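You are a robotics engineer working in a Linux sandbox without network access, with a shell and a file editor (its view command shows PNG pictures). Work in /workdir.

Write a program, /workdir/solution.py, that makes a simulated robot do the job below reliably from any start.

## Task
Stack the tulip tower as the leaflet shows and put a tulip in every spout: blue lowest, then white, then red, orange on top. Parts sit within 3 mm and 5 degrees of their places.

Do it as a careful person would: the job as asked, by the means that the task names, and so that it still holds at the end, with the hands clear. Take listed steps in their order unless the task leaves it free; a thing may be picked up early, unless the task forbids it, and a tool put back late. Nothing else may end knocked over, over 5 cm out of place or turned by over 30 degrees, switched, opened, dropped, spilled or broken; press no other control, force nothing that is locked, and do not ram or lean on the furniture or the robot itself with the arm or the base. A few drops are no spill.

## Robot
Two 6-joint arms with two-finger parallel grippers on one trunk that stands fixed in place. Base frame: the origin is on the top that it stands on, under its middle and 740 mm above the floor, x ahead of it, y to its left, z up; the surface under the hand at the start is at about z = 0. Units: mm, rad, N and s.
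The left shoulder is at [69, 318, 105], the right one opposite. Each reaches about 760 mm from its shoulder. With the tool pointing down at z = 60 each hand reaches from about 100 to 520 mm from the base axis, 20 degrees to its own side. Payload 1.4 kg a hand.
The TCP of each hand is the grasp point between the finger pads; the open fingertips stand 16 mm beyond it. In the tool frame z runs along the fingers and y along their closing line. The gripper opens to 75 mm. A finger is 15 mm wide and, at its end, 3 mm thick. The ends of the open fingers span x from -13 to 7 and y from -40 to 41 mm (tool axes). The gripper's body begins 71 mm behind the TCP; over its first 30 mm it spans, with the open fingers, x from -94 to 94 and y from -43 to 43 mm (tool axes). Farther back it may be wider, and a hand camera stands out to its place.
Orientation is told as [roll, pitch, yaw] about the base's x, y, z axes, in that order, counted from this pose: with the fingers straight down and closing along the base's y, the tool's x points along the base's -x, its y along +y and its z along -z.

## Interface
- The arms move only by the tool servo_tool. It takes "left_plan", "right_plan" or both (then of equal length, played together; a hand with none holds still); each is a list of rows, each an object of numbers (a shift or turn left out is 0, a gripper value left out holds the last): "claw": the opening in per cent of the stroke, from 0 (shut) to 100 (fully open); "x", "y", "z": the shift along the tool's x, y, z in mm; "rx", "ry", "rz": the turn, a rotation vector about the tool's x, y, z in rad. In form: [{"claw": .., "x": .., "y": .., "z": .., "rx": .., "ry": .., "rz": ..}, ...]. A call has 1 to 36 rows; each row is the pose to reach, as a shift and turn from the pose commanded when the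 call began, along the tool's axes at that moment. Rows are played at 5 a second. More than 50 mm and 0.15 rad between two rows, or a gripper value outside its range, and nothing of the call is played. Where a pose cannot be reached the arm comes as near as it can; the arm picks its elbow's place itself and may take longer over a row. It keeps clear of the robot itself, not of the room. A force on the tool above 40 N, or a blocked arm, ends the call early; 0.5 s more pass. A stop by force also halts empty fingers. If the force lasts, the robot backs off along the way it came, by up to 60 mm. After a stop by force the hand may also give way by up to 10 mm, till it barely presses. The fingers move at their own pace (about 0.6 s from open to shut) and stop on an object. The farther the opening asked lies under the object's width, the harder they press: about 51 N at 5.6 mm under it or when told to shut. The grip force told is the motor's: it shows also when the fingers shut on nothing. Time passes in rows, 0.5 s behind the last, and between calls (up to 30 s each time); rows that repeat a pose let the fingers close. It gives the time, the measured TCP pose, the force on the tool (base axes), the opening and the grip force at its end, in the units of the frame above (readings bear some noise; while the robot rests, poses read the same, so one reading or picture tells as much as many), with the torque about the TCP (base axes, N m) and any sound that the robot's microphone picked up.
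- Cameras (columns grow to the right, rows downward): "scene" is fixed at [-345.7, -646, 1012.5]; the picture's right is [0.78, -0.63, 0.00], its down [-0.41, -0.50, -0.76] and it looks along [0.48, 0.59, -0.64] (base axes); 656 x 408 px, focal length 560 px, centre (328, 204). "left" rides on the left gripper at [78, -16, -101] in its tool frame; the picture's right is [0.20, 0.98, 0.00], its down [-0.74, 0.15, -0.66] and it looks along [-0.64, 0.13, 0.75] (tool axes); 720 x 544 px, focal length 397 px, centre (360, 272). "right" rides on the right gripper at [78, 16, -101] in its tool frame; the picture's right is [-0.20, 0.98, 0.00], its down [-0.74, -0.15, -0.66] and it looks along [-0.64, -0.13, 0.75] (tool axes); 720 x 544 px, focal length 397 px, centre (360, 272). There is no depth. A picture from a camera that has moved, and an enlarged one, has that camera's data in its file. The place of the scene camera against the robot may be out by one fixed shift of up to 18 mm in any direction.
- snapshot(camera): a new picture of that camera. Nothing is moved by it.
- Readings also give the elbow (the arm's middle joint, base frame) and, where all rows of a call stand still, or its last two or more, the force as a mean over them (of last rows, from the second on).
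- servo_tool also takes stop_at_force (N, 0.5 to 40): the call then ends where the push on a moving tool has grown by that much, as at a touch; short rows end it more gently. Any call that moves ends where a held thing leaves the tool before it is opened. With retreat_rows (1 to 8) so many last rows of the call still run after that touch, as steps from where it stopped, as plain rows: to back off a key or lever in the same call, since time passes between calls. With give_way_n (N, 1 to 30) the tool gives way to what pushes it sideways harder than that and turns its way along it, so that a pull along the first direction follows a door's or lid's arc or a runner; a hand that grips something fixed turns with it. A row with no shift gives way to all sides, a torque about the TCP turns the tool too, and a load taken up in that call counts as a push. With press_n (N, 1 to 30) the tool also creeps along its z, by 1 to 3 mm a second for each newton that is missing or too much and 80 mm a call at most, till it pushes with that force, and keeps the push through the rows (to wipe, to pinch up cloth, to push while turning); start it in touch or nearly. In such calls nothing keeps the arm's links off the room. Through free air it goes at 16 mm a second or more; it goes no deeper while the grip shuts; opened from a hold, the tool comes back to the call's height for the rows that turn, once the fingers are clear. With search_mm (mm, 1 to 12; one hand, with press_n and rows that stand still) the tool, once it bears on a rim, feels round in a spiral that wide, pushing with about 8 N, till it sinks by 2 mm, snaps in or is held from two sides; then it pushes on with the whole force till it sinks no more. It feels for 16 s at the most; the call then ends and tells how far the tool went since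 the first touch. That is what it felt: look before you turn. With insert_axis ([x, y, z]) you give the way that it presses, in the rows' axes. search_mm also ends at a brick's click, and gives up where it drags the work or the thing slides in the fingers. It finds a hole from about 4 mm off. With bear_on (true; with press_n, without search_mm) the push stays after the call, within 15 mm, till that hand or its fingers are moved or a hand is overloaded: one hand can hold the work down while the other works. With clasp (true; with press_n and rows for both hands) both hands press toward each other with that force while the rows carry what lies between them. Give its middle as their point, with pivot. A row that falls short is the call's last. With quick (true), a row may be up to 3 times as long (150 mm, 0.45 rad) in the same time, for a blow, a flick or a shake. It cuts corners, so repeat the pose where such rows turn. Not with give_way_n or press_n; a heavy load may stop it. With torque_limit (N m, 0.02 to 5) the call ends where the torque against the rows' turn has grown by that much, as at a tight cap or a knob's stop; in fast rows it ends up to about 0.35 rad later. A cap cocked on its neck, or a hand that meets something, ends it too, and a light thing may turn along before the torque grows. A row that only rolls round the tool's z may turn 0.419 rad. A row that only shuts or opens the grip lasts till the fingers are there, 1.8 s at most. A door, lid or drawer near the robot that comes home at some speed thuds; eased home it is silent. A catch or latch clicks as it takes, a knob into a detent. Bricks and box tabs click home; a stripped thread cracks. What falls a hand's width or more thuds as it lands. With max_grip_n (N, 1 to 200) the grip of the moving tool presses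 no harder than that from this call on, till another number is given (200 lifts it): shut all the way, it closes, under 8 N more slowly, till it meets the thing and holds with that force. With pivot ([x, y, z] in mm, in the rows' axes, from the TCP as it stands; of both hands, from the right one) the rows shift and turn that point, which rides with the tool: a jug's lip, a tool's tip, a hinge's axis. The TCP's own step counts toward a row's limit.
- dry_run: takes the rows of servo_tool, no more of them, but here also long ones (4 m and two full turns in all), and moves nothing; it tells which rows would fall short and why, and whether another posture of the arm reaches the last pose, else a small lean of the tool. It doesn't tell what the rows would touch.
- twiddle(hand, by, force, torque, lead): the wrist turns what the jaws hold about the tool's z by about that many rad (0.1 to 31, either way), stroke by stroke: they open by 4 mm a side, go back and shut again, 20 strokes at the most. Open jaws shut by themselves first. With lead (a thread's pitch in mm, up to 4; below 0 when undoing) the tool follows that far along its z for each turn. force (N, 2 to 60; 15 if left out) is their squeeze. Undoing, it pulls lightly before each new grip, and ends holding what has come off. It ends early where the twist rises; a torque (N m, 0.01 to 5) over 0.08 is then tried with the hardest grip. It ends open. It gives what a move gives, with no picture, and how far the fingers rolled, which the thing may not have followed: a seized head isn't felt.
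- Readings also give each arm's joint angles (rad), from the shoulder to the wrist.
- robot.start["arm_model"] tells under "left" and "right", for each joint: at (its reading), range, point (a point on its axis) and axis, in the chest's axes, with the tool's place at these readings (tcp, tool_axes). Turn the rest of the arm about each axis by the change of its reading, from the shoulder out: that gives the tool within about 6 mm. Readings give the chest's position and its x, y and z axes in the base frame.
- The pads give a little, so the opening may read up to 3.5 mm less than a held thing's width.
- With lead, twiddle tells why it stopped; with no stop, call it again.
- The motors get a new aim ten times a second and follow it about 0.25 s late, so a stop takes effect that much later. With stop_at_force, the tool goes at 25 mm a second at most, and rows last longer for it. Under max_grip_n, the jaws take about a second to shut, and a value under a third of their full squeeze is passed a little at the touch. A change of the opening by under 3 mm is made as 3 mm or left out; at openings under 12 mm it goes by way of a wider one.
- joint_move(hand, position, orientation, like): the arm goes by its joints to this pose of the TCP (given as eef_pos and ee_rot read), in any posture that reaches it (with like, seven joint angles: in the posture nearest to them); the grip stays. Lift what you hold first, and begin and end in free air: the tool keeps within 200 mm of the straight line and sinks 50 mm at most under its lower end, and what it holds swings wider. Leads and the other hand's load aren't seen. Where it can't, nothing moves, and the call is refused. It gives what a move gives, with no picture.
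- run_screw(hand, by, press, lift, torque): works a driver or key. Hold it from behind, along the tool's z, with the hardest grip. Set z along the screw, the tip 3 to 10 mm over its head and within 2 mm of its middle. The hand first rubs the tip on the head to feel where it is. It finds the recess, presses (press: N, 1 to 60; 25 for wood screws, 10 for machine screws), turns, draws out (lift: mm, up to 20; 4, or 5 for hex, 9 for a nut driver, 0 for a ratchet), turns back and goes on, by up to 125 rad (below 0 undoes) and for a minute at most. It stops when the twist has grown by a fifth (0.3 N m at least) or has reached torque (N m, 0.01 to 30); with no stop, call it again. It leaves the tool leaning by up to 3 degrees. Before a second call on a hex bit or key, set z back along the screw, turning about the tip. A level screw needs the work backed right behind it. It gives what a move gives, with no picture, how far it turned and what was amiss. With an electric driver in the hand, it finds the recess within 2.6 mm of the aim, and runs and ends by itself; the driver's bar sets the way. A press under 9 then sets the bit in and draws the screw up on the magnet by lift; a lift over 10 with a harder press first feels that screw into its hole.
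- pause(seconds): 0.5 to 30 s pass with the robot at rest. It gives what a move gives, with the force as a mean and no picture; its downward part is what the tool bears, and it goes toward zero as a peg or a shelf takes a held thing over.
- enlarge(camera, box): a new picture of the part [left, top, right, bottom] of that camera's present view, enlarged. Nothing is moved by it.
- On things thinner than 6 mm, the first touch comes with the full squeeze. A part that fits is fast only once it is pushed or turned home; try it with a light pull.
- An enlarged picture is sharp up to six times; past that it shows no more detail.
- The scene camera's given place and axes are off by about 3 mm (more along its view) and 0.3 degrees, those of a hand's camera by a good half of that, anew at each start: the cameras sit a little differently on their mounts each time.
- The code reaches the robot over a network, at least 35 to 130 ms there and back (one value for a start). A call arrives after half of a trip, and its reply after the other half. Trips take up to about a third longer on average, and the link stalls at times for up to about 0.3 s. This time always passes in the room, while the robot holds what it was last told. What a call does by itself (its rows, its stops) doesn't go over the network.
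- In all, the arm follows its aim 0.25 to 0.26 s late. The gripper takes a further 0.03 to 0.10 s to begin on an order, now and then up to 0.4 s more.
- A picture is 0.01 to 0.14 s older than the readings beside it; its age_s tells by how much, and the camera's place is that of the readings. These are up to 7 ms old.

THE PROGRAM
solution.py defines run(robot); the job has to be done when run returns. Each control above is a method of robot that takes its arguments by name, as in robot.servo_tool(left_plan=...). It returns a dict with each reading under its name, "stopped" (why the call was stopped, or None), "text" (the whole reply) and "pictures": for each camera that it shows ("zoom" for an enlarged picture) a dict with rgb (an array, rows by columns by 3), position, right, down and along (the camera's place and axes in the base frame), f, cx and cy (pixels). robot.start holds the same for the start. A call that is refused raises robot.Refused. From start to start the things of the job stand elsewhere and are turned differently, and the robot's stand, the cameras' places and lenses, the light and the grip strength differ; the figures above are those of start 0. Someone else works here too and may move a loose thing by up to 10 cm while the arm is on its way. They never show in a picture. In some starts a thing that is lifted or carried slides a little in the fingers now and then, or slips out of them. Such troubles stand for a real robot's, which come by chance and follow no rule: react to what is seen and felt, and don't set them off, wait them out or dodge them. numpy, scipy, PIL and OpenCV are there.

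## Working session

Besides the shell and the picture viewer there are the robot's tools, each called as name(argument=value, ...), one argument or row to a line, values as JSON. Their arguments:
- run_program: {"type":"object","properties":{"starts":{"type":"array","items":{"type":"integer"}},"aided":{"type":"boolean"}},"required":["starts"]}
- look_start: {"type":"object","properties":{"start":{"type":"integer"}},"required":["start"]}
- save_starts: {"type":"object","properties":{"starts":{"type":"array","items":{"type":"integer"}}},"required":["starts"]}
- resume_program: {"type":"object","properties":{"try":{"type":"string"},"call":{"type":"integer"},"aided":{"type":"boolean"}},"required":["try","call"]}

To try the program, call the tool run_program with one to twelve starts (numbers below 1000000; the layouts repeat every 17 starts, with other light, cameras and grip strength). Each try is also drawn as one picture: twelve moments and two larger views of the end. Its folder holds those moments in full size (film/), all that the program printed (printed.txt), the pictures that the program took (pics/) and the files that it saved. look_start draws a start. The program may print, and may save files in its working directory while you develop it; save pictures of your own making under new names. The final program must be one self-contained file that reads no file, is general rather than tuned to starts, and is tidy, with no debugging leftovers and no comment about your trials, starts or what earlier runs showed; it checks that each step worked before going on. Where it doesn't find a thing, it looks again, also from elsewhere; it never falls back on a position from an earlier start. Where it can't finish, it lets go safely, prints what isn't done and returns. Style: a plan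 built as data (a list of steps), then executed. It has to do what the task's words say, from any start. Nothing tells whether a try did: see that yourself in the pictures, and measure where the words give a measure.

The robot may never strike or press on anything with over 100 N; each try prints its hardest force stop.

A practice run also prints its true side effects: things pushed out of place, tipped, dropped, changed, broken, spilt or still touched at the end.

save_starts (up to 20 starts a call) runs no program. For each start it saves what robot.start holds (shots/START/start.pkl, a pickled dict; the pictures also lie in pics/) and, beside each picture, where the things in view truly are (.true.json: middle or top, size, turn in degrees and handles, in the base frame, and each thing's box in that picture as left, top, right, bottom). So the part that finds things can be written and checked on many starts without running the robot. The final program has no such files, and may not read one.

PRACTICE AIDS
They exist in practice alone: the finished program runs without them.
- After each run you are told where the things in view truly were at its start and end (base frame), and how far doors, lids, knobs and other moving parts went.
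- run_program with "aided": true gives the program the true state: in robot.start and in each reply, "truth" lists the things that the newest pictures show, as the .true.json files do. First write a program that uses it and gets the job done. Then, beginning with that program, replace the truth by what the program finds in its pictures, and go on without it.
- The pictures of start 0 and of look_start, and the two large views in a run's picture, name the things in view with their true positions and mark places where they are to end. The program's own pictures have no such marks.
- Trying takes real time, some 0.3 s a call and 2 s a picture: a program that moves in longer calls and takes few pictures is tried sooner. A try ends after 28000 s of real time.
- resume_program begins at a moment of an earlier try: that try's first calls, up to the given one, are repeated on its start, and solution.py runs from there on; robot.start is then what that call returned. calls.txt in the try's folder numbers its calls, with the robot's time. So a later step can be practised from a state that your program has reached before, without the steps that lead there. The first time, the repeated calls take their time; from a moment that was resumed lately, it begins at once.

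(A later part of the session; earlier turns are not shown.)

```bash
cd /workdir/dev; cat p5*.py p6*.py p7*.py
```

```text
# ---------------------------------------------------------------- the arms' build

SIDES = {"left": 1, "right": -1}
JOINTS = [0, 1, 3, 4, 5, 6]
SHOULDER = np.array([60, 300, 105.0])
UPPER_ARM, FOREARM, WRIST = 264.0, np.array([245, 0, 60.0]), 74.0
LINK_STEPS = np.array([(0, 0, 0), (20, 0, 0), (0, 0, UPPER_ARM), FOREARM, (WRIST, 0, 0), (0, 0, 0)])
LINK_AXES = [2, 1, 1, 1, 2, 0]
TOOL = frame((166.3, 0, -44), rot(EY * np.pi / 2))
JOINT_ZERO = np.array([0, 0, np.pi / 2, 0, np.pi / 2, 0])


def joint_signs(side):
    """From the joint readings to angles about the links' own axes."""
    return np.array([-side, 1, 1, 1, side, -side])


def link_frames(side, angles):
    """For rows of six angles: the frames of the six links, and that of the tool."""
    angles = np.atleast_2d(angles)
    pose, frames = frame(SHOULDER * [1, side, 1]), []
    for k, axis in enumerate(LINK_AXES):
        i, j = (axis + 1) % 3, (axis + 2) % 3
        step = np.tile(frame(LINK_STEPS[k]), (len(angles), 1, 1))
        step[:, i, i] = step[:, j, j] = np.cos(angles[:, k])
        step[:, j, i], step[:, i, j] = np.sin(angles[:, k]), -np.sin(angles[:, k])
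        pose = pose @ step
        frames.append(pose)
    return np.stack(frames + [pose @ TOOL], 1)


def link_angles(side, poses):
    """The elbow-up angles for rows of tool poses; NaN where out of reach."""
    wrist = np.reshape(poses, (-1, 4, 4)) @ inv(TOOL)
    x, y, z = (wrist[:, :3, 3] - SHOULDER * [1, side, 1]).T
    swing = np.arctan2(y, x)
    turn = rot(-swing[:, None] * EZ) @ wrist[:, :3, :3]
    pitch, yaw = np.arctan2(-turn[:, 2, 0], turn[:, 0, 0]), np.arcsin(np.clip(turn[:, 1, 0], -1, 1))
    roll = np.arctan2(-turn[:, 1, 2], turn[:, 1, 1])
    out, up = np.hypot(x, y) - LINK_STEPS[1, 0] - WRIST * np.cos(pitch), z + WRIST * np.sin(pitch)
    length = norm(FOREARM)
    cos = (out ** 2 + up ** 2 - UPPER_ARM ** 2 - length ** 2) / (2 * UPPER_ARM * length)
    bend = np.arccos(np.where(abs(cos) <= 1, cos, np.nan))
    shoulder = np.arctan2(out, up) - np.arctan2(length * np.sin(bend), UPPER_ARM + length * np.cos(bend))
    elbow = bend + np.arctan2(FOREARM[2], FOREARM[0]) - np.pi / 2
    return np.stack([swing, shoulder, elbow, pitch - shoulder - elbow, yaw, roll], 1)


def plain_shape(boxes=(), rods=()):
    """A dark shape from boxes (low, high) and rods (start, end, radius); the rods are its beads."""
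    shape = Shape()
    for low, high in boxes:
        shape.box(low, high, BLACK, bevel=None)
    for start, end, radius in rods:
        length = norm(np.subtract(end, start))
        shape.lathe(along(start, np.subtract(end, start)), [(-0.5 * radius, radius, BLACK),
                                                            (length + 0.5 * radius, radius, BLACK)], outlined=False)
        shape.string(start, end, radius * 1.08)
    return shape


def finger_shape():
    """One finger, its pad at y = 0 and its back toward +y."""
    shape = Shape()
    rows = [(16, -4, 2.5), (-17, -35, 7), (-36, -53, 14.5), (-52, -80, 21), (-56, -94, 21), (-68, -94, 21)]
    for pair in zip(rows, rows[1:]):
        shape.hull([(x, y, z) for z, back, thick in pair for x in (back, 7) for y in (0, thick)], BLACK)
    heights, backs, thicks = np.array(rows[::-1]).T
    for z in (14, 7, -1, -10, -20, -32, -45, -58):
        back, radius = np.interp(z, heights, backs), np.interp(z, heights, thicks) / 2
        shape.string((back + radius, radius, z), (7 - radius, radius, z), radius, max(2.2 * radius, 8))
    return shape.done()


def hand_shape(side):
    camera = np.array([88, -17 * side, -110])
    shape = plain_shape([((-94, -40, -88), (8, 40, -66)), (camera - (13, 13, 14), camera + (13, 13, 14))],
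                        [((-43, 0, -104), (-43, 0, -175), 29), ((-18, -4 * side, -122), (72, -14 * side, -114), 5)])
    for y in (-28, -9, 9, 28):
        shape.string((-82, y, -77), (-4, y, -77), 14, 20)
    shape.string((-80, 0, -98), (-80, 0, -98), 18)
    shape.string(camera, camera, 17)
    return shape.done()


FINGER, MIRRORED = finger_shape(), np.diag([1.0, -1, 1, 1])
HANDS = {side: hand_shape(side) for side in SIDES.values()}
LINKS = {1: plain_shape(rods=[((0, 0, 70), (0, 0, 190), 36), ((0, -22, 264), (0, 22, 264), 38)]).done(),
         2: plain_shape(rods=[((20, 0, 45), (225, 0, 60), 35)]).done(),
         3: plain_shape(rods=[((0, 0, 0), (45, 0, 10), 36), ((74, 0, 35), (74, 0, 72), 31)]).done()}
PEDESTAL = plain_shape([((-42, -100, -105), (36, 100, -101))])
PEDESTAL.lathe(np.eye(4), [(*row, BLACK) for row in ((-105, 42), (-42, 42), (-22, 60), (20, 60), (45, 45))], outlined=False)
PEDESTAL.done()
MAST = plain_shape(rods=[((0, 0, 0), (0, 0, 35), 46), ((-14, 0, 60), (-162, 0, 534), 24),
                         ((-162, 0, 534), (-162, 0, 740), 28)]).done()


def arm_shapes(side, frames, gap):
    """The arm's shapes at their poses, for one row of link frames."""
    tool = frames[6]
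    return ([(shape, frames[link]) for link, shape in LINKS.items()] + [(HANDS[side], tool)]
            + [(FINGER, tool @ frame(EY * gap / 2)), (FINGER, tool @ MIRRORED @ frame(EY * gap / 2))])


# ---------------------------------------------------------------- an arm: where it truly is, and how to move it

class Trouble(Exception):
    """Something is not as the step expects it."""


USUAL_ANGLES = np.array([0, 0.3, -0.3, 0.7, 0, 0])
SAFE_ANGLES = np.array([(-2, -2, -1.15, -2, -1.35, -3), (2, 2, 2, 2, 1.35, 3)])
FRICTION_LEAD = np.array([6, 13, 14, 14, 12, 10]) / 1000
JERK = 0.002
STIFFNESS = np.array([80, 80, 80, 13, 10, 10]) * 1000.0
GRIP_FORCE = 45
JOINT_SETS = np.array(list(itertools.product((0, 1), repeat=6)))[1:]
ERROR_SIZES = np.r_[[3 * DEG] * 6, [0.008] * 6, [0.006] * 6, [0.0015] * 6,
                    13, 13, 5, [0.3 * DEG] * 3, [2.5] * 3, [0.2 * DEG] * 3, [1.2] * 3, [0.25 * DEG] * 3]
OFFSETS, GAINS, BOWS, BACKLASH, STAND, WRIST_FIT, LOCAL = (slice(k, k + 6) for k in range(0, 42, 6))


def step_pose(step):
    return frame(step[..., :3], rot(step[..., 3:]))


def pose_step(pose):
    return np.concatenate([pose[..., :3, 3], rotvec(pose[..., :3, :3])], -1)


class Arm:
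    """One arm. It learns the errors of its readings from its camera and leads its joints past their friction.

    Motor angles are those that are read and commanded; angles and poses are the true ones.
    """

    def __init__(self, robot, name):
        self.robot, self.name, self.side = robot, name, SIDES[name]
        self.shoulder = SHOULDER * [1, self.side, 1]
        ranges = np.array(robot.start["arm_model"][name]["range"])[JOINTS]
        self.limits = np.sort((ranges.T - JOINT_ZERO) * joint_signs(self.side), 0)
        self.errors, self.doubt = np.zeros(len(ERROR_SIZES)), np.diag(ERROR_SIZES ** 2)
        self.errors[BACKLASH] = -0.0012
        self.way, self.sag, self.slack = np.zeros(6), np.zeros(6), FRICTION_LEAD.copy()
        self.tool = Body(self.told_pose(robot.start), pivot=np.zeros(3))
        self.camera = Body(inv(self.tool.local) @ camera_pose(robot.start["pictures"][name]), parent=self.tool)
        self.lens = Lens(name, robot.start["pictures"][name], self.camera)
        self.motors = self.aim = link_angles(self.side, self.tool.local)[0]
        self.load, self.sore = None, []
        self.read(robot.start)

    def told_pose(self, reply):
        turn = Rotation.from_euler("xyz", reply[self.name + "_ee_rot"]).as_matrix()
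        return frame(reply[self.name + "_eef_pos"], turn @ TOOL_DOWN)

    def bend(self, motors, way, errors):
        out = motors - USUAL_ANGLES
        return errors[..., OFFSETS] + (errors[..., GAINS] + errors[..., BOWS] * out) * out + errors[..., BACKLASH] * way

    def motors_for(self, angles, way=0):
        return angles - self.bend(angles - self.errors[OFFSETS], way, self.errors)

    def frames(self, angles, errors=None):
        errors = self.errors if errors is None else errors
        frames = step_pose(errors[..., STAND])[..., None, :, :] @ link_frames(self.side, angles)
        frames[:, 6] = frames[:, 6] @ step_pose(errors[..., WRIST_FIT] + errors[..., LOCAL])
        return frames

    def solve(self, poses, margin=0.0):
        """The angles for tool poses; NaN where they are out of reach or within margin of a joint's stop."""
        hand = step_pose(self.errors[WRIST_FIT] + self.errors[LOCAL])
        angles = link_angles(self.side, inv(step_pose(self.errors[STAND])) @ poses @ inv(hand))
        angles[~(self.leeway(angles) > margin)] = np.nan
        return angles

    def leeway(self, angles):
        """How far the nearest stop is; the arm's dead points count as stops."""
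        motors = self.motors_for(angles)
        low, high = np.maximum(self.limits[0], SAFE_ANGLES[0]), np.minimum(self.limits[1], SAFE_ANGLES[1])
        pitch = np.cumsum(motors[..., 1:4], -1)
        out = (LINK_STEPS[1, 0] + UPPER_ARM * np.sin(pitch[..., 0]) + FOREARM[0] * np.cos(pitch[..., 1])
               + FOREARM[2] * np.sin(pitch[..., 1]) + WRIST * np.cos(pitch[..., 2]))
        return np.minimum(np.minimum(motors - low, high - motors).min(-1) - 0.02, (out - 40) / 200)

    def read(self, reply):
        motors = link_angles(self.side, self.told_pose(reply))[0]
        keep = np.ones(len(ERROR_SIZES))
        keep[LOCAL] = np.exp(-norm(motors - self.motors) / 0.3)
        self.errors = self.errors * keep
        self.doubt = self.doubt * np.outer(keep, keep) + np.diag((1 - keep ** 2) * ERROR_SIZES ** 2)
        self.doubt[LOCAL, LOCAL] += spread(0.3, 0.05)
        self.motors, self.gap = motors, reply[self.name + "_finger_gap"]
        self.predict()

    def predict(self):
        tries = self.errors + np.r_[[0 * ERROR_SIZES], np.diag(ERROR_SIZES) * 1e-3]
        angles = self.motors + self.bend(self.motors, self.way, tries)
        frames = self.frames(angles, tries)
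        self.angles, self.links, tools = angles[0], frames[0], frames[:, 6]
        steps = np.c_[tools[1:, :3, 3] - tools[0, :3, 3], rotvec(tools[1:, :3, :3] @ tools[0, :3, :3].T)]
        self.effects = steps.T / (ERROR_SIZES * 1e-3)
        self.tool.local, self.tool.doubt = tools[0], self.effects @ self.doubt @ self.effects.T

    def learn(self):
        """Takes over what a fit has found out about the tool's pose."""
        found, expected = self.tool.local, self.effects @ self.doubt @ self.effects.T
        gain = self.doubt @ self.effects.T @ np.linalg.inv(expected)
        self.doubt = self.doubt - gain @ (expected - self.tool.doubt) @ gain.T
        for _ in range(2):
            self.errors = self.errors + gain @ offset(self.links[6], found, self.links[6, :3, 3])
            self.predict()

    def shapes(self, links=None):
        links = self.links if links is None else links
        return arm_shapes(self.side, links, self.gap)

    def bodies(self):
        back = inv(self.links[6])
        return [Body(back @ pose, shape=shape, parent=self.tool) for shape, pose in self.shapes()]

    @property
    def spare(self):
        """The extra room that the doubt about its place calls for."""
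        return min(2 * np.sqrt(np.linalg.eigvalsh(self.tool.doubt[:3, :3])[-1]), 25)

    def take_command(self):
        """Makes the commanded pose known, by a joint move to where the hand is."""
        pose = link_frames(self.side, self.motors)[0, 6]
        self.aim, self.way, self.sag = self.motors, np.zeros(6), np.zeros(6)
        like = np.insert(self.motors * joint_signs(self.side) + JOINT_ZERO, 2, 0)
        turn = Rotation.from_matrix(pose[:3, :3] @ TOOL_DOWN).as_euler("xyz")
        with contextlib.suppress(self.robot.Refused):
            self.robot.joint_move(hand=self.name, position=pose[:3, 3].tolist(), orientation=turn.tolist(),
                                  like=like.tolist())
        self.read(self.robot.pause(seconds=0.5))

    def rows(self, aims):
        """The rows of a call for commanded motor angles; their turns go on counting past half a turn."""
        poses = link_frames(self.side, np.r_[[self.aim], aims])[:, 6]
        steps = pose_step(inv(poses[0]) @ poses[1:])
        for before, turn in zip(steps[:, 3:], steps[1:, 3:]):
            turn[:] = min(turn, turn - 2 * np.pi * unit(turn), key=lambda option: norm(option - before))
        return [dict(zip(("x", "y", "z", "rx", "ry", "rz"), row)) for row in steps.tolist()]

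    def allows(self, path):
        """Whether the robot's own controller would let the arm go along a path."""
        aims = self.motors_for(path[np.unique(np.linspace(0, len(path) - 1, 30).astype(int))])
        try:
            return self.name + " hand would fall short" not in self.robot.dry_run(**{self.name + "_plan": self.rows(aims)})
        except self.robot.Refused:
            return False

    def play(self, aims, opening=None, **options):
        """Plays rows of commanded motor angles, with more put between those that lie too far apart."""
        ends = np.r_[[self.aim], aims]
        poses = link_frames(self.side, ends)[:, 6]
        steps = pose_step(inv(poses[:-1]) @ poses[1:])
        counts = np.maximum(norm(steps[:, :3]) / 46, norm(steps[:, 3:]) / 0.135).astype(int) + 2
        aims = np.concatenate([np.linspace(*pair)[1:] for pair in zip(ends, ends[1:], counts)])
        while len(aims):
            rows = list(itertools.takewhile(lambda row: norm([row["rx"], row["ry"], row["rz"]]) < 2.4, self.rows(aims[:36])))
            if opening is not None:
                rows = [dict(row, claw=float(np.clip(opening / OPEN_GAP * 100, 0, 100))) for row in rows]
            try:
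                reply = self.robot.servo_tool(**{self.name + "_plan": rows}, **options)
            except self.robot.Refused as refusal:
                self.take_command()
                raise Trouble(f"the {self.name} arm refused: {refusal}") from None
            self.aim, aims = aims[len(rows) - 1], aims[len(rows):]
            self.read(reply)
            if reply["stopped"] or "out of reach" in reply["text"] or abs(self.motors - self.aim).max() > 0.08:
                self.take_command()
                raise Trouble(f"the {self.name} arm stopped: {reply['stopped'] or 'it fell short'}")

    def jaws(self, opening):
        if abs(opening - self.gap) > 3:
            self.play(np.array([self.aim] * 2), opening, max_grip_n=GRIP_FORCE)

    def burden(self, path):
        """How far the load's weight holds each motor back, for rows of angles."""
        if not self.load:
            return 0
        tries = path[:, None] + 1e-3 * np.eye(7, 6)
        centre = np.r_[place(self.load.local, self.load.shape.middle), 1]
        heights = (self.frames(tries.reshape(-1, 6))[:, 6, 2] @ centre).reshape(-1, 7)
        return (heights[:, :6] - heights[:, 6:]) / 1e-3 * self.load.kind.weight / STIFFNESS

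    def drive(self, path, opening=None, extra=0.0, free=True):
        """Goes through rows of angles with each moving motor ahead by its friction, and ends without that lead."""
        path = np.where(abs(path - self.angles).max(0) > 0.0015, path, self.angles)
        motors, ways, reached, way = [], [], self.angles, np.zeros(6)
        for angles in path:
            going = abs(angles - reached) > 0.001
            way, reached = np.where(going, np.sign(angles - reached), way), np.where(going, angles, reached)
            self.way = np.where(going, way, self.way)
            motors.append(self.motors_for(reached, self.way))
            ways.append(way)
        aims = [self.motors + 0.6 * ways[0] * self.slack] + list(motors + np.array(ways) * (self.slack + extra))
        far = abs(motors[-1] - self.motors).max() > 0.15
        aims = np.array(aims + aims[-1:] * 2 + motors[-1:])
        self.play(aims + self.sag + self.burden(aims), opening)
        if free:
            short = np.clip(motors[-1] - self.motors, -0.015, 0.015) + way * extra
            self.sag = self.sag + (0.35 if far else 0.15) * short
            self.slack = np.clip(self.slack + 0.1 * short * way, 0.4 * FRICTION_LEAD, 2 * FRICTION_LEAD)

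    def settle(self, pose, point, tolerance, axis=np.zeros(3)):
        """Trims the tool toward a pose with the few joints that help most, as the joints move by jerks.

        What counts is the error at a point, and less so along an axis if one is given.
        """
        weights = np.zeros((6, 6))
        weights[:3] = (np.eye(3) - 0.6 * np.outer(axis, axis)) @ self.tool.lever(point[None])[0]
        weights[3:, 3:] = 40 * np.eye(3)
        owed = np.zeros(6)
        for _ in range(8):
            error = weights @ offset(self.tool.pose, pose, self.tool.anchor)
            if norm(error) < tolerance:
                break
            effects = weights @ self.effects[:, OFFSETS] * JOINT_SETS[:, None]
            changes = np.linalg.pinv(effects) @ error
            left = norm(error - (effects @ changes[..., None])[..., 0]) ** 2
            costs = left + np.sum((JERK * effects) ** 2, (1, 2)) + np.sum((15 * changes) ** 2, 1)
            change, before = changes[costs.argmin()], self.angles
            self.drive((before + change)[None], extra=np.maximum(owed * np.sign(change), 0))
            owed = np.where(abs(self.angles - before) < 0.5 * abs(change), owed + 0.002 * np.sign(change), 0)
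        return norm(weights @ offset(self.tool.pose, pose, self.tool.anchor))

    def line(self, start, end, step):
        change = offset(start, end, start[:3, 3])
        count = int(max(norm(change[:3]), 250 * norm(change[3:])) / step) + 1
        return self.solve(np.array([blend(start, end, (k + 1) / count) for k in range(count)]))

    def glide(self, pose, step=5.0, free=True, least=1.0):
        """Moves the tool straight to a pose, or a least share of the way, step mm a row; free if it touches nothing."""
        path = self.line(self.tool.pose, pose, step)
        within = np.cumprod(~np.isnan(path[:, 0])).astype(bool)
        if within.mean() < least:
            raise Trouble(f"the {self.name} arm can't reach")
        self.drive(path[within], free=free)


# ---------------------------------------------------------------- clearance and paths

LEVERS = np.array([380, 400, 330, 240, 190, 110.0])
WORK_AREA = np.array([(-260, -700, 0), (740, 800, 900)])
ROOM, CRUISE, ARM_GAP = 26.0, 138.0, 25.0


def travel(a, b):
    """About how far the hand's parts go between two sets of angles."""
    return norm((a - b) * LEVERS)


class Space:
    """The clearance of one arm, with its fingers at an opening and perhaps a load, from obstacles and the other arm."""

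    def __init__(self, arm, obstacles, opening, load=None, partner=()):
        self.arm, self.solids, self.partner = arm, Solids(obstacles), Solids(partner)
        jaw = frame(EY * opening / 2)
        carried = [(HANDS[arm.side], np.eye(4), 2), (FINGER, jaw, 0), (FINGER, MIRRORED @ jaw, 0)]
        carried += [(*load, 0)] if load else []
        self.beads = {link: shape.beads + (0, 0, 0, 4) for link, shape in LINKS.items()}
        self.beads[1] = self.beads[1][self.beads[1][:, 2] > 180]
        self.beads[6] = np.concatenate([np.c_[place(pose, shape.beads[:, :3]), shape.beads[:, 3] + spare]
                                        for shape, pose, spare in carried])
        self.radii = np.concatenate([beads[:, 3] for beads in self.beads.values()])

    def points(self, angles, beads=None):
        frames = self.arm.frames(angles)
        return np.concatenate([rows[:, :3] @ frames[:, link, :3, :3].transpose(0, 2, 1) + frames[:, link, None, :3, 3]
                               for link, rows in (beads or self.beads).items()], 1)

    def height(self, angles):
        return (self.points(angles)[..., 2] - self.radii).min(1)

    def clearance(self, angles, most=60.0):
        points = self.points(angles)
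        flat, most = points.reshape(-1, 3), np.tile(self.radii + most, len(points))
        gaps = np.minimum(self.solids.distance(flat, most), self.partner.distance(flat, most + ARM_GAP) - ARM_GAP)
        gaps = np.minimum(gaps.reshape(len(points), -1), np.minimum(points - WORK_AREA[0], WORK_AREA[1] - points).min(2))
        upper, hand = self.points(angles, {1: LINKS[1].beads}), points[:, -len(self.beads[6]):]
        own = norm(hand[:, :, None] - upper[:, None]) - self.beads[6][:, 3:] - LINKS[1].beads[:, 3]
        return np.minimum((gaps - self.radii).min(1), own.min((1, 2)))

    def routes(self, start, goal, rng):
        """Corners of clear paths above all loose things. It asks less near ends that are tight or low."""
        ends, spare = np.array([start, goal]), self.arm.spare
        given, heights = self.clearance(ends), self.height(ends) - 8
        given = np.minimum(0.7 * given, given - 1.5)

        def roomy(rows, room):
            away = travel(rows[:, None], ends)
            high = self.height(rows) >= np.minimum(CRUISE + spare, np.min(heights + 0.2 * away, 1))
            needed = np.minimum(room + spare, np.min(given + 0.15 * away, 1))
            return high & (self.clearance(rows, room + spare + 1) >= needed) & (self.arm.leeway(rows) > -0.02)

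        for room, count in ((ROOM, 0), (ROOM, 50), (0.7 * ROOM, 120), (0.4 * ROOM, 250)):
            nodes = start + (goal - start) * rng.choice([0, 0, 0.3, 0.5, 0.7, 1, 1], (count, 1))
            nodes += (rng.normal(size=(count, 6)) + (0, -1, 0, 0, 0, 0)) * rng.uniform(15, 130, (count, 1)) / LEVERS
            nodes = nodes[self.arm.leeway(nodes) > 0.03]
            nodes = np.r_[ends, nodes[roomy(nodes, room)] if len(nodes) else nodes]
            costs, checked = travel(nodes[:, None], nodes) + 60, set()
            for _ in range(1 + count):
                before = csgraph.dijkstra(costs, indices=1, return_predecessors=True)[1]
                if before[0] < 0:
                    break
                corners = [0]
                while corners[-1] != 1:
                    corners.append(before[corners[-1]])
                for a, b in zip(corners, corners[1:]):
                    if (a, b) not in checked:
                        if not roomy(np.linspace(nodes[a], nodes[b], int(costs[a, b] / 22) + 2), room).all():
                            costs[a, b] = costs[b, a] = 0
                            break
                        checked.add((a, b))
                else:
                    yield nodes[corners]
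                    break

    def pace(self, corners):
        """Rows along the corners: slow near them and near obstacles."""
        rows = []
        for start, end in zip(corners, corners[1:]):
            length = travel(start, end)
            marks = np.linspace(0, length, int(length / 25) + 2)
            gaps = self.clearance(np.linspace(start, end, len(marks)))
            done = 0.0
            while done < length:
                ease = 8 + 0.7 * min(done, length - done)
                done = min(length, done + np.clip(min(ease, 1.2 * np.interp(done + 10, marks, gaps)), 8, 45))
                rows.append(start + (end - start) * done / length)
        return np.array(rows or corners[-1:])


def some_postures(arm, rng, count):
    """Postures by chance, with the hand well above the table."""
    angles = rng.uniform((-1.9, -1.1, -1.1, -0.6, -1, -1), (1.9, 1.0, 1.2, 1.5, 1, 1), (5 * count, 6))
    tools = arm.frames(angles)[:, 6]
    inside = np.all((tools[:, :3, 3] > (40, -640, 170)) & (tools[:, :3, 3] < (600, 740, 520)), 1)
    return angles[inside & (tools[:, 2, 2] < 0.1) & (arm.leeway(angles) > 0.12)]


def facing(arm, rng, target):
    """Postures by chance in which the hand's camera has a target in the free part of its picture."""
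    gaze = arm.camera.local[:3, :3] @ rot(EX * 17 * DEG)[:, 2]
    across = unit(np.cross(EY, gaze))
    own = frame(arm.camera.local[:3, 3], np.c_[across, np.cross(gaze, across), gaze])
    bearing, tilt, roll, distance = rng.uniform((-1.5, 0, -1.2, 200), (1.5, 1.9, 1.2, 700), (12000, 4)).T[..., None]
    bearing = bearing + np.arctan2(*(target - arm.shoulder)[1::-1])
    turns = rot(bearing * EZ) @ rot(-tilt * EY) @ TOOL_DOWN @ rot(roll * EZ)
    angles = arm.solve(frame(target - distance * turns[:, :, 2], turns) @ inv(own), 0.08)
    return angles[(abs(angles[:, 4:]) < (1.15, 1.4)).all(1)]
```

```bash
cd /workdir/dev; cat p8*.py p9_*.py
```

```text
# ---------------------------------------------------------------- the bench: what is known of it, and looking at it

SPOTS = np.array([(x, y, 0.0) for x in range(60, 670, 15) for y in range(-600, 760, 15)])
CHINA = [PLINTH, LARGE, MEDIUM, SMALL, SPIRE]
LEAFLET_ZONE = Shape()
LEAFLET_ZONE.hull([(x, y, z) for x, z in ((400, 0), (540, 275), (800, 275), (800, 0)) for y in (-700, 800)], BLACK)
LEAFLET_ZONE.done()
BLOSSOM_POINTS = np.concatenate([ring(8) * radius + EZ * z for radius in (3, 7) for z in (93, 99, 105)])
SEEN, SURE = 0.27, 0.45
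SEARCHES = [((0, 8, 6, 4, 3, 2, 1.5), 4), ((0, 16, 12, 9, 7, 5, 4, 3, 2, 1.5), 10)]


class Bench:
    """The robot, the things whose places it knows, and the groups of things that it misses, by their kinds."""

    def __init__(self, robot):
        self.robot, self.rng = robot, np.random.default_rng(0)
        self.arms = [Arm(robot, name) for name in SIDES]
        picture = robot.start["pictures"]["scene"]
        self.scene = Lens("scene", picture, Body(camera_pose(picture), pivot=np.zeros(3)))
        holders = [[holder] + [seated(SOME_TULIP, holder, seat) for seat in HOLDER.seats["hole"]]
                   for holder in (standing(HOLDER), standing(HOLDER))]
        groups = [[standing(LEAFLET)]] + holders + [[standing(kind)] for kind in CHINA]
        self.things, self.missing = [], {whole(group): group for group in groups}
        self.leaflet, self.clues, self.surveyed = groups[0][0], [], False

    def other(self, arm):
        return self.arms[1 - self.arms.index(arm)]

    def nearest_arm(self, point):
        return min(self.arms, key=lambda arm: norm(point - arm.shoulder))

    def all(self, *kinds):
        return [thing for thing in self.things if thing.kind in kinds]

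    def group(self, thing):
        """A thing with all that sits on it."""
        return [thing] + [other for other in self.things if thing in other.chain()[1:]]

    def attach(self, thing, arm):
        """A thing goes over into a hand."""
        thing.local, thing.parent, thing.seat = inv(arm.tool.pose) @ thing.pose, arm.tool, None
        thing.pivot, arm.load = place(inv(thing.local), 3 * EZ), thing
        thing.doubt = thing.play = spread((1.5, 1, 1.5), (1.5, 2.5, 1.5) if thing.kind.is_tulip else (0.7, 2, 0.7))

    def forget(self, thing):
        """Takes a thing out of its hand, and with all on it out of what is known or missed."""
        group = next((group for group in self.missing.values() if group[0] is thing), self.group(thing))
        self.things = [other for other in self.things if other not in group]
        self.missing = {kind: others for kind, others in self.missing.items() if thing not in others}
        for arm in self.arms:
            arm.load = None if arm.load is thing else arm.load
        return group

    def put(self, thing, where):
        """Notes that a thing is about at a place; that it sits well there remains to be seen."""
        self.things = self.forget(thing) + self.things
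        thing.become(seated(thing.kind, where.parent, where.seat) if where.parent else standing(thing.kind, where.seat, 4, 5))
        if where.parent:
            thing.seat, thing.doubt = None, spread(2, 3)

    def lose(self, thing, places=()):
        """Notes that a thing is missing, with all that sits on it, and at which places it might be."""
        self.clues.append((thing, thing.centre, places))
        group = self.forget(thing)
        thing.become(standing(thing.kind))
        self.missing[whole(group)] = group

    def fixtures(self):
        stands = [arm.errors[STAND] for arm in self.arms]
        return [(MAST, step_pose(np.mean(stands, 0)))] + [
            (PEDESTAL, step_pose(stand) @ frame(arm.shoulder)) for arm, stand in zip(self.arms, stands)]

    def bodies(self):
        """All that can hide something."""
        fixed = [Body(pose, shape=shape) for shape, pose in self.fixtures()]
        return self.things + fixed + [body for arm in self.arms for body in arm.bodies()]

    def scenery(self, but=()):
        """All that stands in the arms' way."""
        unknown = [(LEAFLET_ZONE, np.eye(4))] if self.leaflet not in self.things else []
        return self.fixtures() + unknown + [(thing.shape, thing.pose) for thing in self.things if thing not in but]

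    def space(self, arm, avoid=(), alone=False):
        """The room of an arm, in which the other one is also avoided at some postures, or not at all."""
        other, load = self.other(arm), arm.load and (arm.load.shape, arm.load.local)
        shapes = [shape for links in other.frames(np.array([other.angles, *avoid])) for shape in other.shapes(links)]
        return Space(arm, self.scenery([arm.load]), arm.gap, load, [] if alone else shapes)

    def move(self, arm, goals, insist=True):
        """Takes an arm to the first of some postures to which there is a clear way; the other may have to make way."""
        space = self.space(arm)
        for goal in goals:
            if travel(goal, arm.angles) < 1:
                return
            for corners in space.routes(arm.angles, goal, self.rng):
                path = space.pace(corners)
                if arm.allows(path):
                    return arm.drive(path)
        if not insist:
            raise Trouble(f"no clear way for the {arm.name} arm")
        space, other = self.space(arm, alone=True), self.other(arm)
        corners = next((corners for goal in goals for corners in space.routes(arm.angles, goal, self.rng)), goals)
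        way = np.concatenate([np.linspace(*pair, 5) for pair in zip(corners, np.roll(corners, -1, 0))])
        self.station(other, lambda lens, _: other.side * lens.eye[1] / 3000, avoid=way, insist=False)
        self.move(arm, goals, False)

    def station(self, arm, merit, targets=(), avoid=(), company=None, insist=True):
        """Takes an arm to a clear posture of high merit that faces one of the targets, if there are any.

        The merit is a function of its lens there and of the solids that would then be about, with company in
        place of the other arm if given.
        """
        space = self.space(arm, avoid)
        options = [facing(arm, self.rng, target) for target in targets]
        options = np.r_[[arm.angles], self.rng.permutation(np.concatenate([np.zeros((0, 6))] + options))[:400],
                        some_postures(arm, self.rng, 40 if options else 300)]
        room = np.minimum(space.clearance(options) - ROOM, space.height(options) - CRUISE) - arm.spare
        options = options[room >= min(5, room.max())][:200]
        rest = self.scenery() + (company or self.other(arm).shapes())
        merits = [merit(arm.lens.at(links[6] @ arm.camera.local), Solids(rest + arm.shapes(links)))
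                  for links in arm.frames(options)]
        away = travel(options, arm.angles)
        self.move(arm, options[np.argsort(away / 6000 + 0.03 * (away > 1) - merits)[:4]], insist)

    def picture(self, lens, centre=None, radius=None):
        """A new picture, enlarged to a ball if one is given."""
        zoom = 1 if centre is None else min(lens.size[1] / 2 / (radius * lens.scale(centre)), 6)
        if zoom < 1.3:
            picture = self.robot.snapshot(camera=lens.name)["pictures"][lens.name]
        else:
            half = lens.size / 2 / zoom
            middle = np.clip(lens.project(centre), half, lens.size - half)
            box = np.rint([middle - half, middle + half]).astype(int).ravel().tolist()
            picture = self.robot.enlarge(camera=lens.name, box=box)["pictures"]["zoom"]
        if lens is not self.scene:
            return View(lens.name, picture, lens.camera)
        return View(lens.name, picture, Body(np.eye(4), spread(2, 0.03), pivot=np.zeros(3), parent=lens.camera))

    def fit(self, views, groups, needed=()):
        """Fits groups of things to views, without the views that don't agree.

        Gives the fit if the needed things show, each with what sits on it.
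        """
        for thing in {link for group in groups for body in group for link in body.chain() if isinstance(link, Thing)}:
            thing.loosen()
        for blurs, sigmas in SEARCHES:
            fit = Fit([(view, group) for view in views for group in groups], self.bodies(), blurs, sigmas)
            sound = [view for view in views if not fit.denies(view=view)]
            if sound == views and fit.shows() and all(fit.shows(self.group(thing)) for thing in needed):
                for arm in self.arms:
                    if arm.tool in fit.slots:
                        arm.learn()
                return fit
            fit.undo()
        return self.fit(sound, groups, needed) if 0 < len(sound) < len(views) else None

    def orient(self, arm):
        """Finds where a hand truly is from the known things in its view. Gives that view, or None if none showed."""
        view = self.picture(arm.lens)
        return view if self.fit([view], [[thing for thing in self.things if thing is not self.leaflet]]) else None

    def inspect(self, arm, thing, shun):
        """Looks at a thing from nearby and above, but not from the places to shun, to which this one is added."""
        points = place(thing.pose, BLOSSOM_POINTS if thing.kind.is_tulip else thing.shape.vertices[::3])

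        def merit(lens, solids):
            seen = lens.sees(points, solids, 20 if thing.kind.is_tulip else 2 * thing.shape.reach).mean()
            again = sum(np.exp(-norm(lens.eye - eye) / 120) for eye in shun)
            return seen * (1 + unit(lens.eye - thing.centre)[2]) * lens.scale(thing.centre) ** 0.3 - min(again, 0.6)

        self.station(arm, merit, [points.mean(0)])
        shun.append(arm.lens.eye)
        return self.orient(arm)

    def scan(self, lens, wide, spots, fallen):
        """Seeks the missing things at spots in a wide view. Gives each thing found, with the view that shows it."""
        found = []
        for telltales in dict.fromkeys(kind.telltales for kind in self.missing):
            barren = []
            while kinds := [kind for kind in self.missing if kind.telltales == telltales]:
                results, model = [(0, None, None, None)], kinds[len(kinds) // 2]
                size = max(kind.shape.reach for kind in kinds) + 45
                for spot in leads(wide, model, spots, self.bodies())[:len(barren) + 3]:
                    if results[-1][0] < SURE and all(norm(spot - other) > 40 for other in barren):
                        view = wide if model.shape is LEAFLET.shape else self.picture(lens, spot + model.shape.middle * EZ, size)
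                        share, kind, pose = recognise(view, kinds, spot, self.bodies(), fallen)
                        results.append((share, kind, pose, view))
                        if 0.15 < share < SURE:
                            middle = place(pose, kind.shape.middle) * (1, 1, 0)
                            results.append((*recognise(view, kinds, middle, self.bodies(), fallen), view))
                        barren += [spot] * int(max(share, results[-1][0]) < SEEN)
                share, kind, pose, view = max(results, key=lambda result: result[0])
                if share < SEEN:
                    break
                group = self.missing.pop(kind)
                group[0].local = pose
                group[0].doubt = table_doubt(group[0], 4, 2)
                self.things += group
                found.append((view, group[0]))
        return found

    def search(self, spots, fallen, lenses):
        """Seeks the missing things with some lenses in turn, each time where least has been seen."""
        samples = self.rng.permutation(spots)[:300] + 35 * EZ
        unseen, found = np.ones(len(samples)), []

        def merit(lens, solids):
            return lens.sees(samples, solids, 60) @ unseen / unseen.sum()

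        for lens in lenses:
            if not self.missing:
                break
            if lens is self.scene:
                for arm in self.arms:
                    self.station(arm, lambda _, solids: 3 * merit(self.scene, solids))
                view = self.picture(lens)
            else:
                arm = next(arm for arm in self.arms if arm.lens is lens)
                self.station(arm, merit, self.rng.choice(samples, 4, p=unseen / unseen.sum()))
                view = self.orient(arm) or self.picture(lens)
            unseen[lens.sees(samples, solids_of(self.bodies()), 60)] *= 0.05
            found += self.scan(lens, view, spots, fallen)
        return found

    def read_colours(self, tulips, views):
        """Sets down the colours of tulips as far as the views show them, and forgets those that aren't there."""
        solids, paints = solids_of(self.bodies()), np.array([*TULIPS, BLACK])
        for tulip in tulips:
            points = place(tulip.pose, BLOSSOM_POINTS)
            votes = np.concatenate([view.paint_at(paints[:, None], view.project(points[view.sees(points, solids, 20)]))
                                    for view in views], 1)
            votes = votes[:-1, (votes[-1] < 0.5) | (votes[:-1].max(0) > 0.5)]
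            if votes.shape[1] > 24 and votes.mean(1).max() < 0.3:
                self.things.remove(tulip)
            elif votes.shape[1] > 24:
                tulip.kind = TULIPS[paints[votes.mean(1).argmax()]]
                tulip.shape = tulip.kind.shape

    def read_holder(self, holder):
        """Finds out which tulip stands in which of a holder's holes."""
        self.things = [thing for thing in self.things if thing.parent is not holder]
        self.things += [seated(SOME_TULIP, holder, seat) for seat in HOLDER.seats["hole"]]
        shun, unread = [], [holder]
        while unread and len(shun) < 5:
            views = [self.inspect(self.nearest_arm(holder.centre), unread[0], shun)]
            if views[0]:
                views.append(self.picture(self.scene, holder.centre + 45 * EZ, 130))
                if self.fit(views, [self.group(holder)], [holder]):
                    self.read_colours([thing for thing in self.all(SOME_TULIP) if thing.parent is holder], views)
                    unread = [thing for thing in self.all(SOME_TULIP) if thing.parent is holder]

    def level_scene(self, found):
        """Corrects the scene camera's height and tilt by the sizes of things that stand on the table."""
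        self.scene.camera.doubt = spread((0.1, 0.1, 10), (0.3, 0.3, 0.01))
        for _, thing in found:
            thing.doubt = table_doubt(thing, 20, 3)
        Fit([(view, [thing]) for view, thing in found], self.bodies()[len(self.things):], (4, 3, 2, 2, 1.5, 1.5))
        self.scene.camera.doubt = None
        for _, thing in found:
            thing.doubt = table_doubt(thing, 2, 1)

    def survey(self):
        """Finds all things, and learns the true places of the scene camera and of the hands."""
        found = self.scan(self.scene, self.picture(self.scene), SPOTS, False)
        for arm in self.arms:
            arm.take_command()
            start = arm.tool.pose
            out = unit((start[:3, 3] - arm.shoulder) * [1, 1, 0])
            for shift, tilt, step in ((70 * EZ, 0.25, 12), (170 * EZ - 40 * out, 0.75, 25)) * int(start[2, 3] < 170):
                arm.glide(nudged(start, np.r_[shift, np.cross(out, EZ) * tilt], start[:3, 3]), step, least=0.3)
        self.level_scene(found + self.search(SPOTS, True, [self.scene] * 2))
        for arm in self.arms:
            shun, china = [], sorted(self.all(*CHINA), key=lambda thing: abs(norm(thing.centre - arm.shoulder) - 380))
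            views = (self.inspect(arm, thing, shun) for thing in (china * 6)[:6])
            if len(list(itertools.islice(filter(None, views), 3))) < 2:
                raise Trouble(f"the {arm.name} hand's camera shows too little to tell where the hand is")
        self.search(SPOTS, True, ([arm.lens for arm in self.arms] + [self.scene]) * 3)
        for holder in self.all(HOLDER):
            self.read_holder(holder)
        self.surveyed = True


# ---------------------------------------------------------------- choosing arms, grips and places

CLEAR, DETOUR = 20.0, 200.0


@dataclass
class Access:
    """How a hand takes a thing or leaves it: the thing's turn about its axis, the grip, and the way back (tool axes).

    Its postures are those at the thing, with the thing lifted clear, and with the empty hand drawn back.
    """
    arm: Arm
    cost: float
    turn: np.ndarray = None
    grip: np.ndarray = None
    back: np.ndarray = None
    postures: np.ndarray = None


@dataclass
class Place:
    """A seat on a parent, or a pose on the table."""
    parent: Thing
    seat: np.ndarray

    @property
    def pose(self):
        return self.parent.pose @ self.seat if self.parent else self.seat

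    @property
    def up(self):
        """The way out of it."""
        return self.pose[:3, 2] if self.parent else EZ

    def entry(self, kind):
        return kind.entry if self.parent else 0.0

    def mouth(self, kind):
        """The point to watch while a thing goes in."""
        return self.pose[:3, 3] + self.up * (self.entry(kind) + 25)

    @property
    def hover(self):
        """How far the empty hand stands back from it."""
        return 45.0 if self.parent else 80.0


def strain(space, tools, reserve):
    """The postures for tool poses, and how awkward they are; the reserve (0 to 1) is kept from stops and obstacles."""
    arm = space.arm
    angles = arm.solve(tools, 0.04 * reserve)
    costs, able = np.full(len(angles), np.inf), ~np.isnan(angles[:, 0])
    if able.any():
        rows = angles[able]
        gaps = space.clearance(rows, 16)
        sore = 8 * sum(np.exp(-(travel(rows, posture) / 100) ** 2) for posture in arm.sore) ** 3
        costs[able] = (np.where(gaps > 3 * reserve, ((16 - gaps) / 4.5) ** 2, np.inf) + (rows[:, 4] / 0.9) ** 2
                       + (rows[:, 5] / 1.3) ** 2 + (np.maximum(0.22 - arm.leeway(rows), 0) / 0.055) ** 2 + sore)
    return angles, costs


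def accesses(space, kind, where, grips, reserve):
    """For each grip, the best access to a thing at a place."""
    turns = spin(EZ * np.arange(kind.turns)[:, None] * 2 * np.pi / kind.turns)
    tools = where.pose @ turns @ np.array([grip for grip, _ in grips])[:, None]
    first = strain(space, tools, reserve)[1].reshape(len(grips), -1)
    found = [Access(space.arm, np.inf)] * len(grips)
    g, t = np.nonzero(np.isfinite(first) & (first <= np.sort(first)[:, :5].max(1, keepdims=True)))
    if len(g):
        tools = tools[g, t]
        fingers = tools[:, :3, 2]
        up = np.broadcast_to(where.up, fingers.shape)
        rise, backs = up * (where.entry(kind) + CLEAR), [unit(up - fingers), -fingers, up]
        shifts = [0 * rise, 0.5 * rise, rise] + [back * where.hover * share for back in backs for share in (0.35, 0.7, 1)]
        angles, costs = strain(space, frame(np.array(shifts)) @ tools, reserve)
        angles, costs = angles.reshape(len(shifts), -1, 6), costs.reshape(-1, 3, len(g)).max(1)
        for b, k in np.ndindex(len(backs), len(g)):
            grip, cost = grips[g[k]]
            cost += max(costs[0, k], costs[1 + b, k]) + 0.4 * b
            if cost < found[g[k]].cost:
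                found[g[k]] = Access(space.arm, cost, turns[t[k]], grip, where.hover * backs[b][k] @ tools[k, :3, :3],
                                     angles[[0, 2, 5 + 3 * b], k])
    return found


def cheapest(takes, gives):
    """The cost and the pair of accesses of the best move, from lists that agree in their arms and grips."""
    return min(((take.cost + give.cost, take, give) for take, give in zip(takes, gives)), key=lambda row: row[0])


class Planner:
    """Finds which arm takes which thing where, straight or by way of a place between.

    It may plan for a later time, when some things will be at foreseen poses.
    """

    def __init__(self, bench, foreseen=()):
        self.bench, self.foreseen = bench, dict(foreseen)

    def options(self, thing, where=None, holder=None):
        """The accesses to a thing at its place or another: with all arms and grips, or as an arm now holds it."""
        kind, where = thing.kind, where or Place(thing.parent, thing.local)
        obstacles = self.bench.scenery([thing, *self.foreseen]) + [(other.shape, pose) for other, pose in self.foreseen.items()]
        arms, grips = ([holder], [(inv(thing.local), 0)]) if holder else (self.bench.arms, kind.grips)
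        return [access for arm in arms
                for access in accesses(Space(arm, obstacles, kind.opening), kind, where, grips, 0 if holder else 1)]

    def free_places(self, parent, seat):
        taken = [thing.seat for thing in self.bench.things if thing.parent is parent]
        return [Place(parent, pose) for pose in parent.kind.seats[seat] if not any(pose is other for other in taken)]

    def stopovers(self, thing):
        """Sets of places where a thing can wait, the better set first: empty holes for a tulip, and the bare table."""
        bench, shape = self.bench, thing.shape
        if thing.kind.is_tulip:
            yield [hole for holder in bench.all(HOLDER) for hole in self.free_places(holder, "hole")]
        for room in (40, 15):
            spots = bench.rng.uniform((140, -450, 0), (520, 620, 0), (300, 3))
            room += shape.reach
            spots = spots[Solids(bench.scenery([thing])).distance(spots + 20 * EZ, np.full(len(spots), room)) >= room]
            yield [Place(None, frame(spot, rot(EZ * bench.rng.uniform(0, 2 * np.pi))) @ thing.kind.rests[0])
                   for spot in spots[:50]]

    def choose(self, things, places, holder=None):
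        """The thing to take next, how to take and to leave it, and where. The hardest straight move comes first."""
        takes = [[Access(holder, 0)] if holder else self.options(thing) for thing in things]
        gives = [self.options(things[0], goal, holder) for goal in places]
        costs = np.array([[min(cheapest(take, give)[0], DETOUR) for give in gives] for take in takes])
        straight = [(t, p) for t, p in zip(*linear_sum_assignment(costs)) if costs[t, p] < DETOUR]
        if not straight:
            return self.detour(things, places, self, holder)
        t, p = max(straight, key=lambda pair: cheapest(takes[pair[0]], gives[pair[1]])[2].cost)
        return things[t], *cheapest(takes[t], gives[p])[1:], places[p]

    def shelve(self, holder):
        """The same for setting down what an arm holds at any stopover."""
        for stops in self.stopovers(holder.load):
            moves = [(holder.load, Access(holder, 0), *self.options(holder.load, stop, holder), stop) for stop in stops]
            if any(move[2].cost < np.inf for move in moves):
                return min(moves, key=lambda move: move[2].cost)
        raise Trouble(f"there is no place to set down the {holder.load.kind.name}")

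    def detour(self, things, places, later, holder=None):
        """The same for a move to a stopover, from which a later planner can go on to one of the places."""
        takes = [[Access(holder, 0)] if holder else self.options(thing) for thing in things]
        onward = [later.options(things[0], goal) for goal in places]
        for stops in self.stopovers(things[0]):
            detours = [(np.inf,)]
            for stop in stops:
                there = later.options(things[0], stop)
                rest = min(cheapest(there, give)[0] for give in onward)
                if rest < np.inf:
                    there = self.options(things[0], stop, holder)
                    for thing, take in zip(things, takes):
                        cost, first, second = cheapest(take, there)
                        detours.append((cost + rest, thing, first, second, stop))
            best = min(detours, key=lambda detour: detour[0])
            if best[0] < np.inf:
                return best[1:]
        raise Trouble(f"no arm can bring the {things[0].kind.name} to its place")
```

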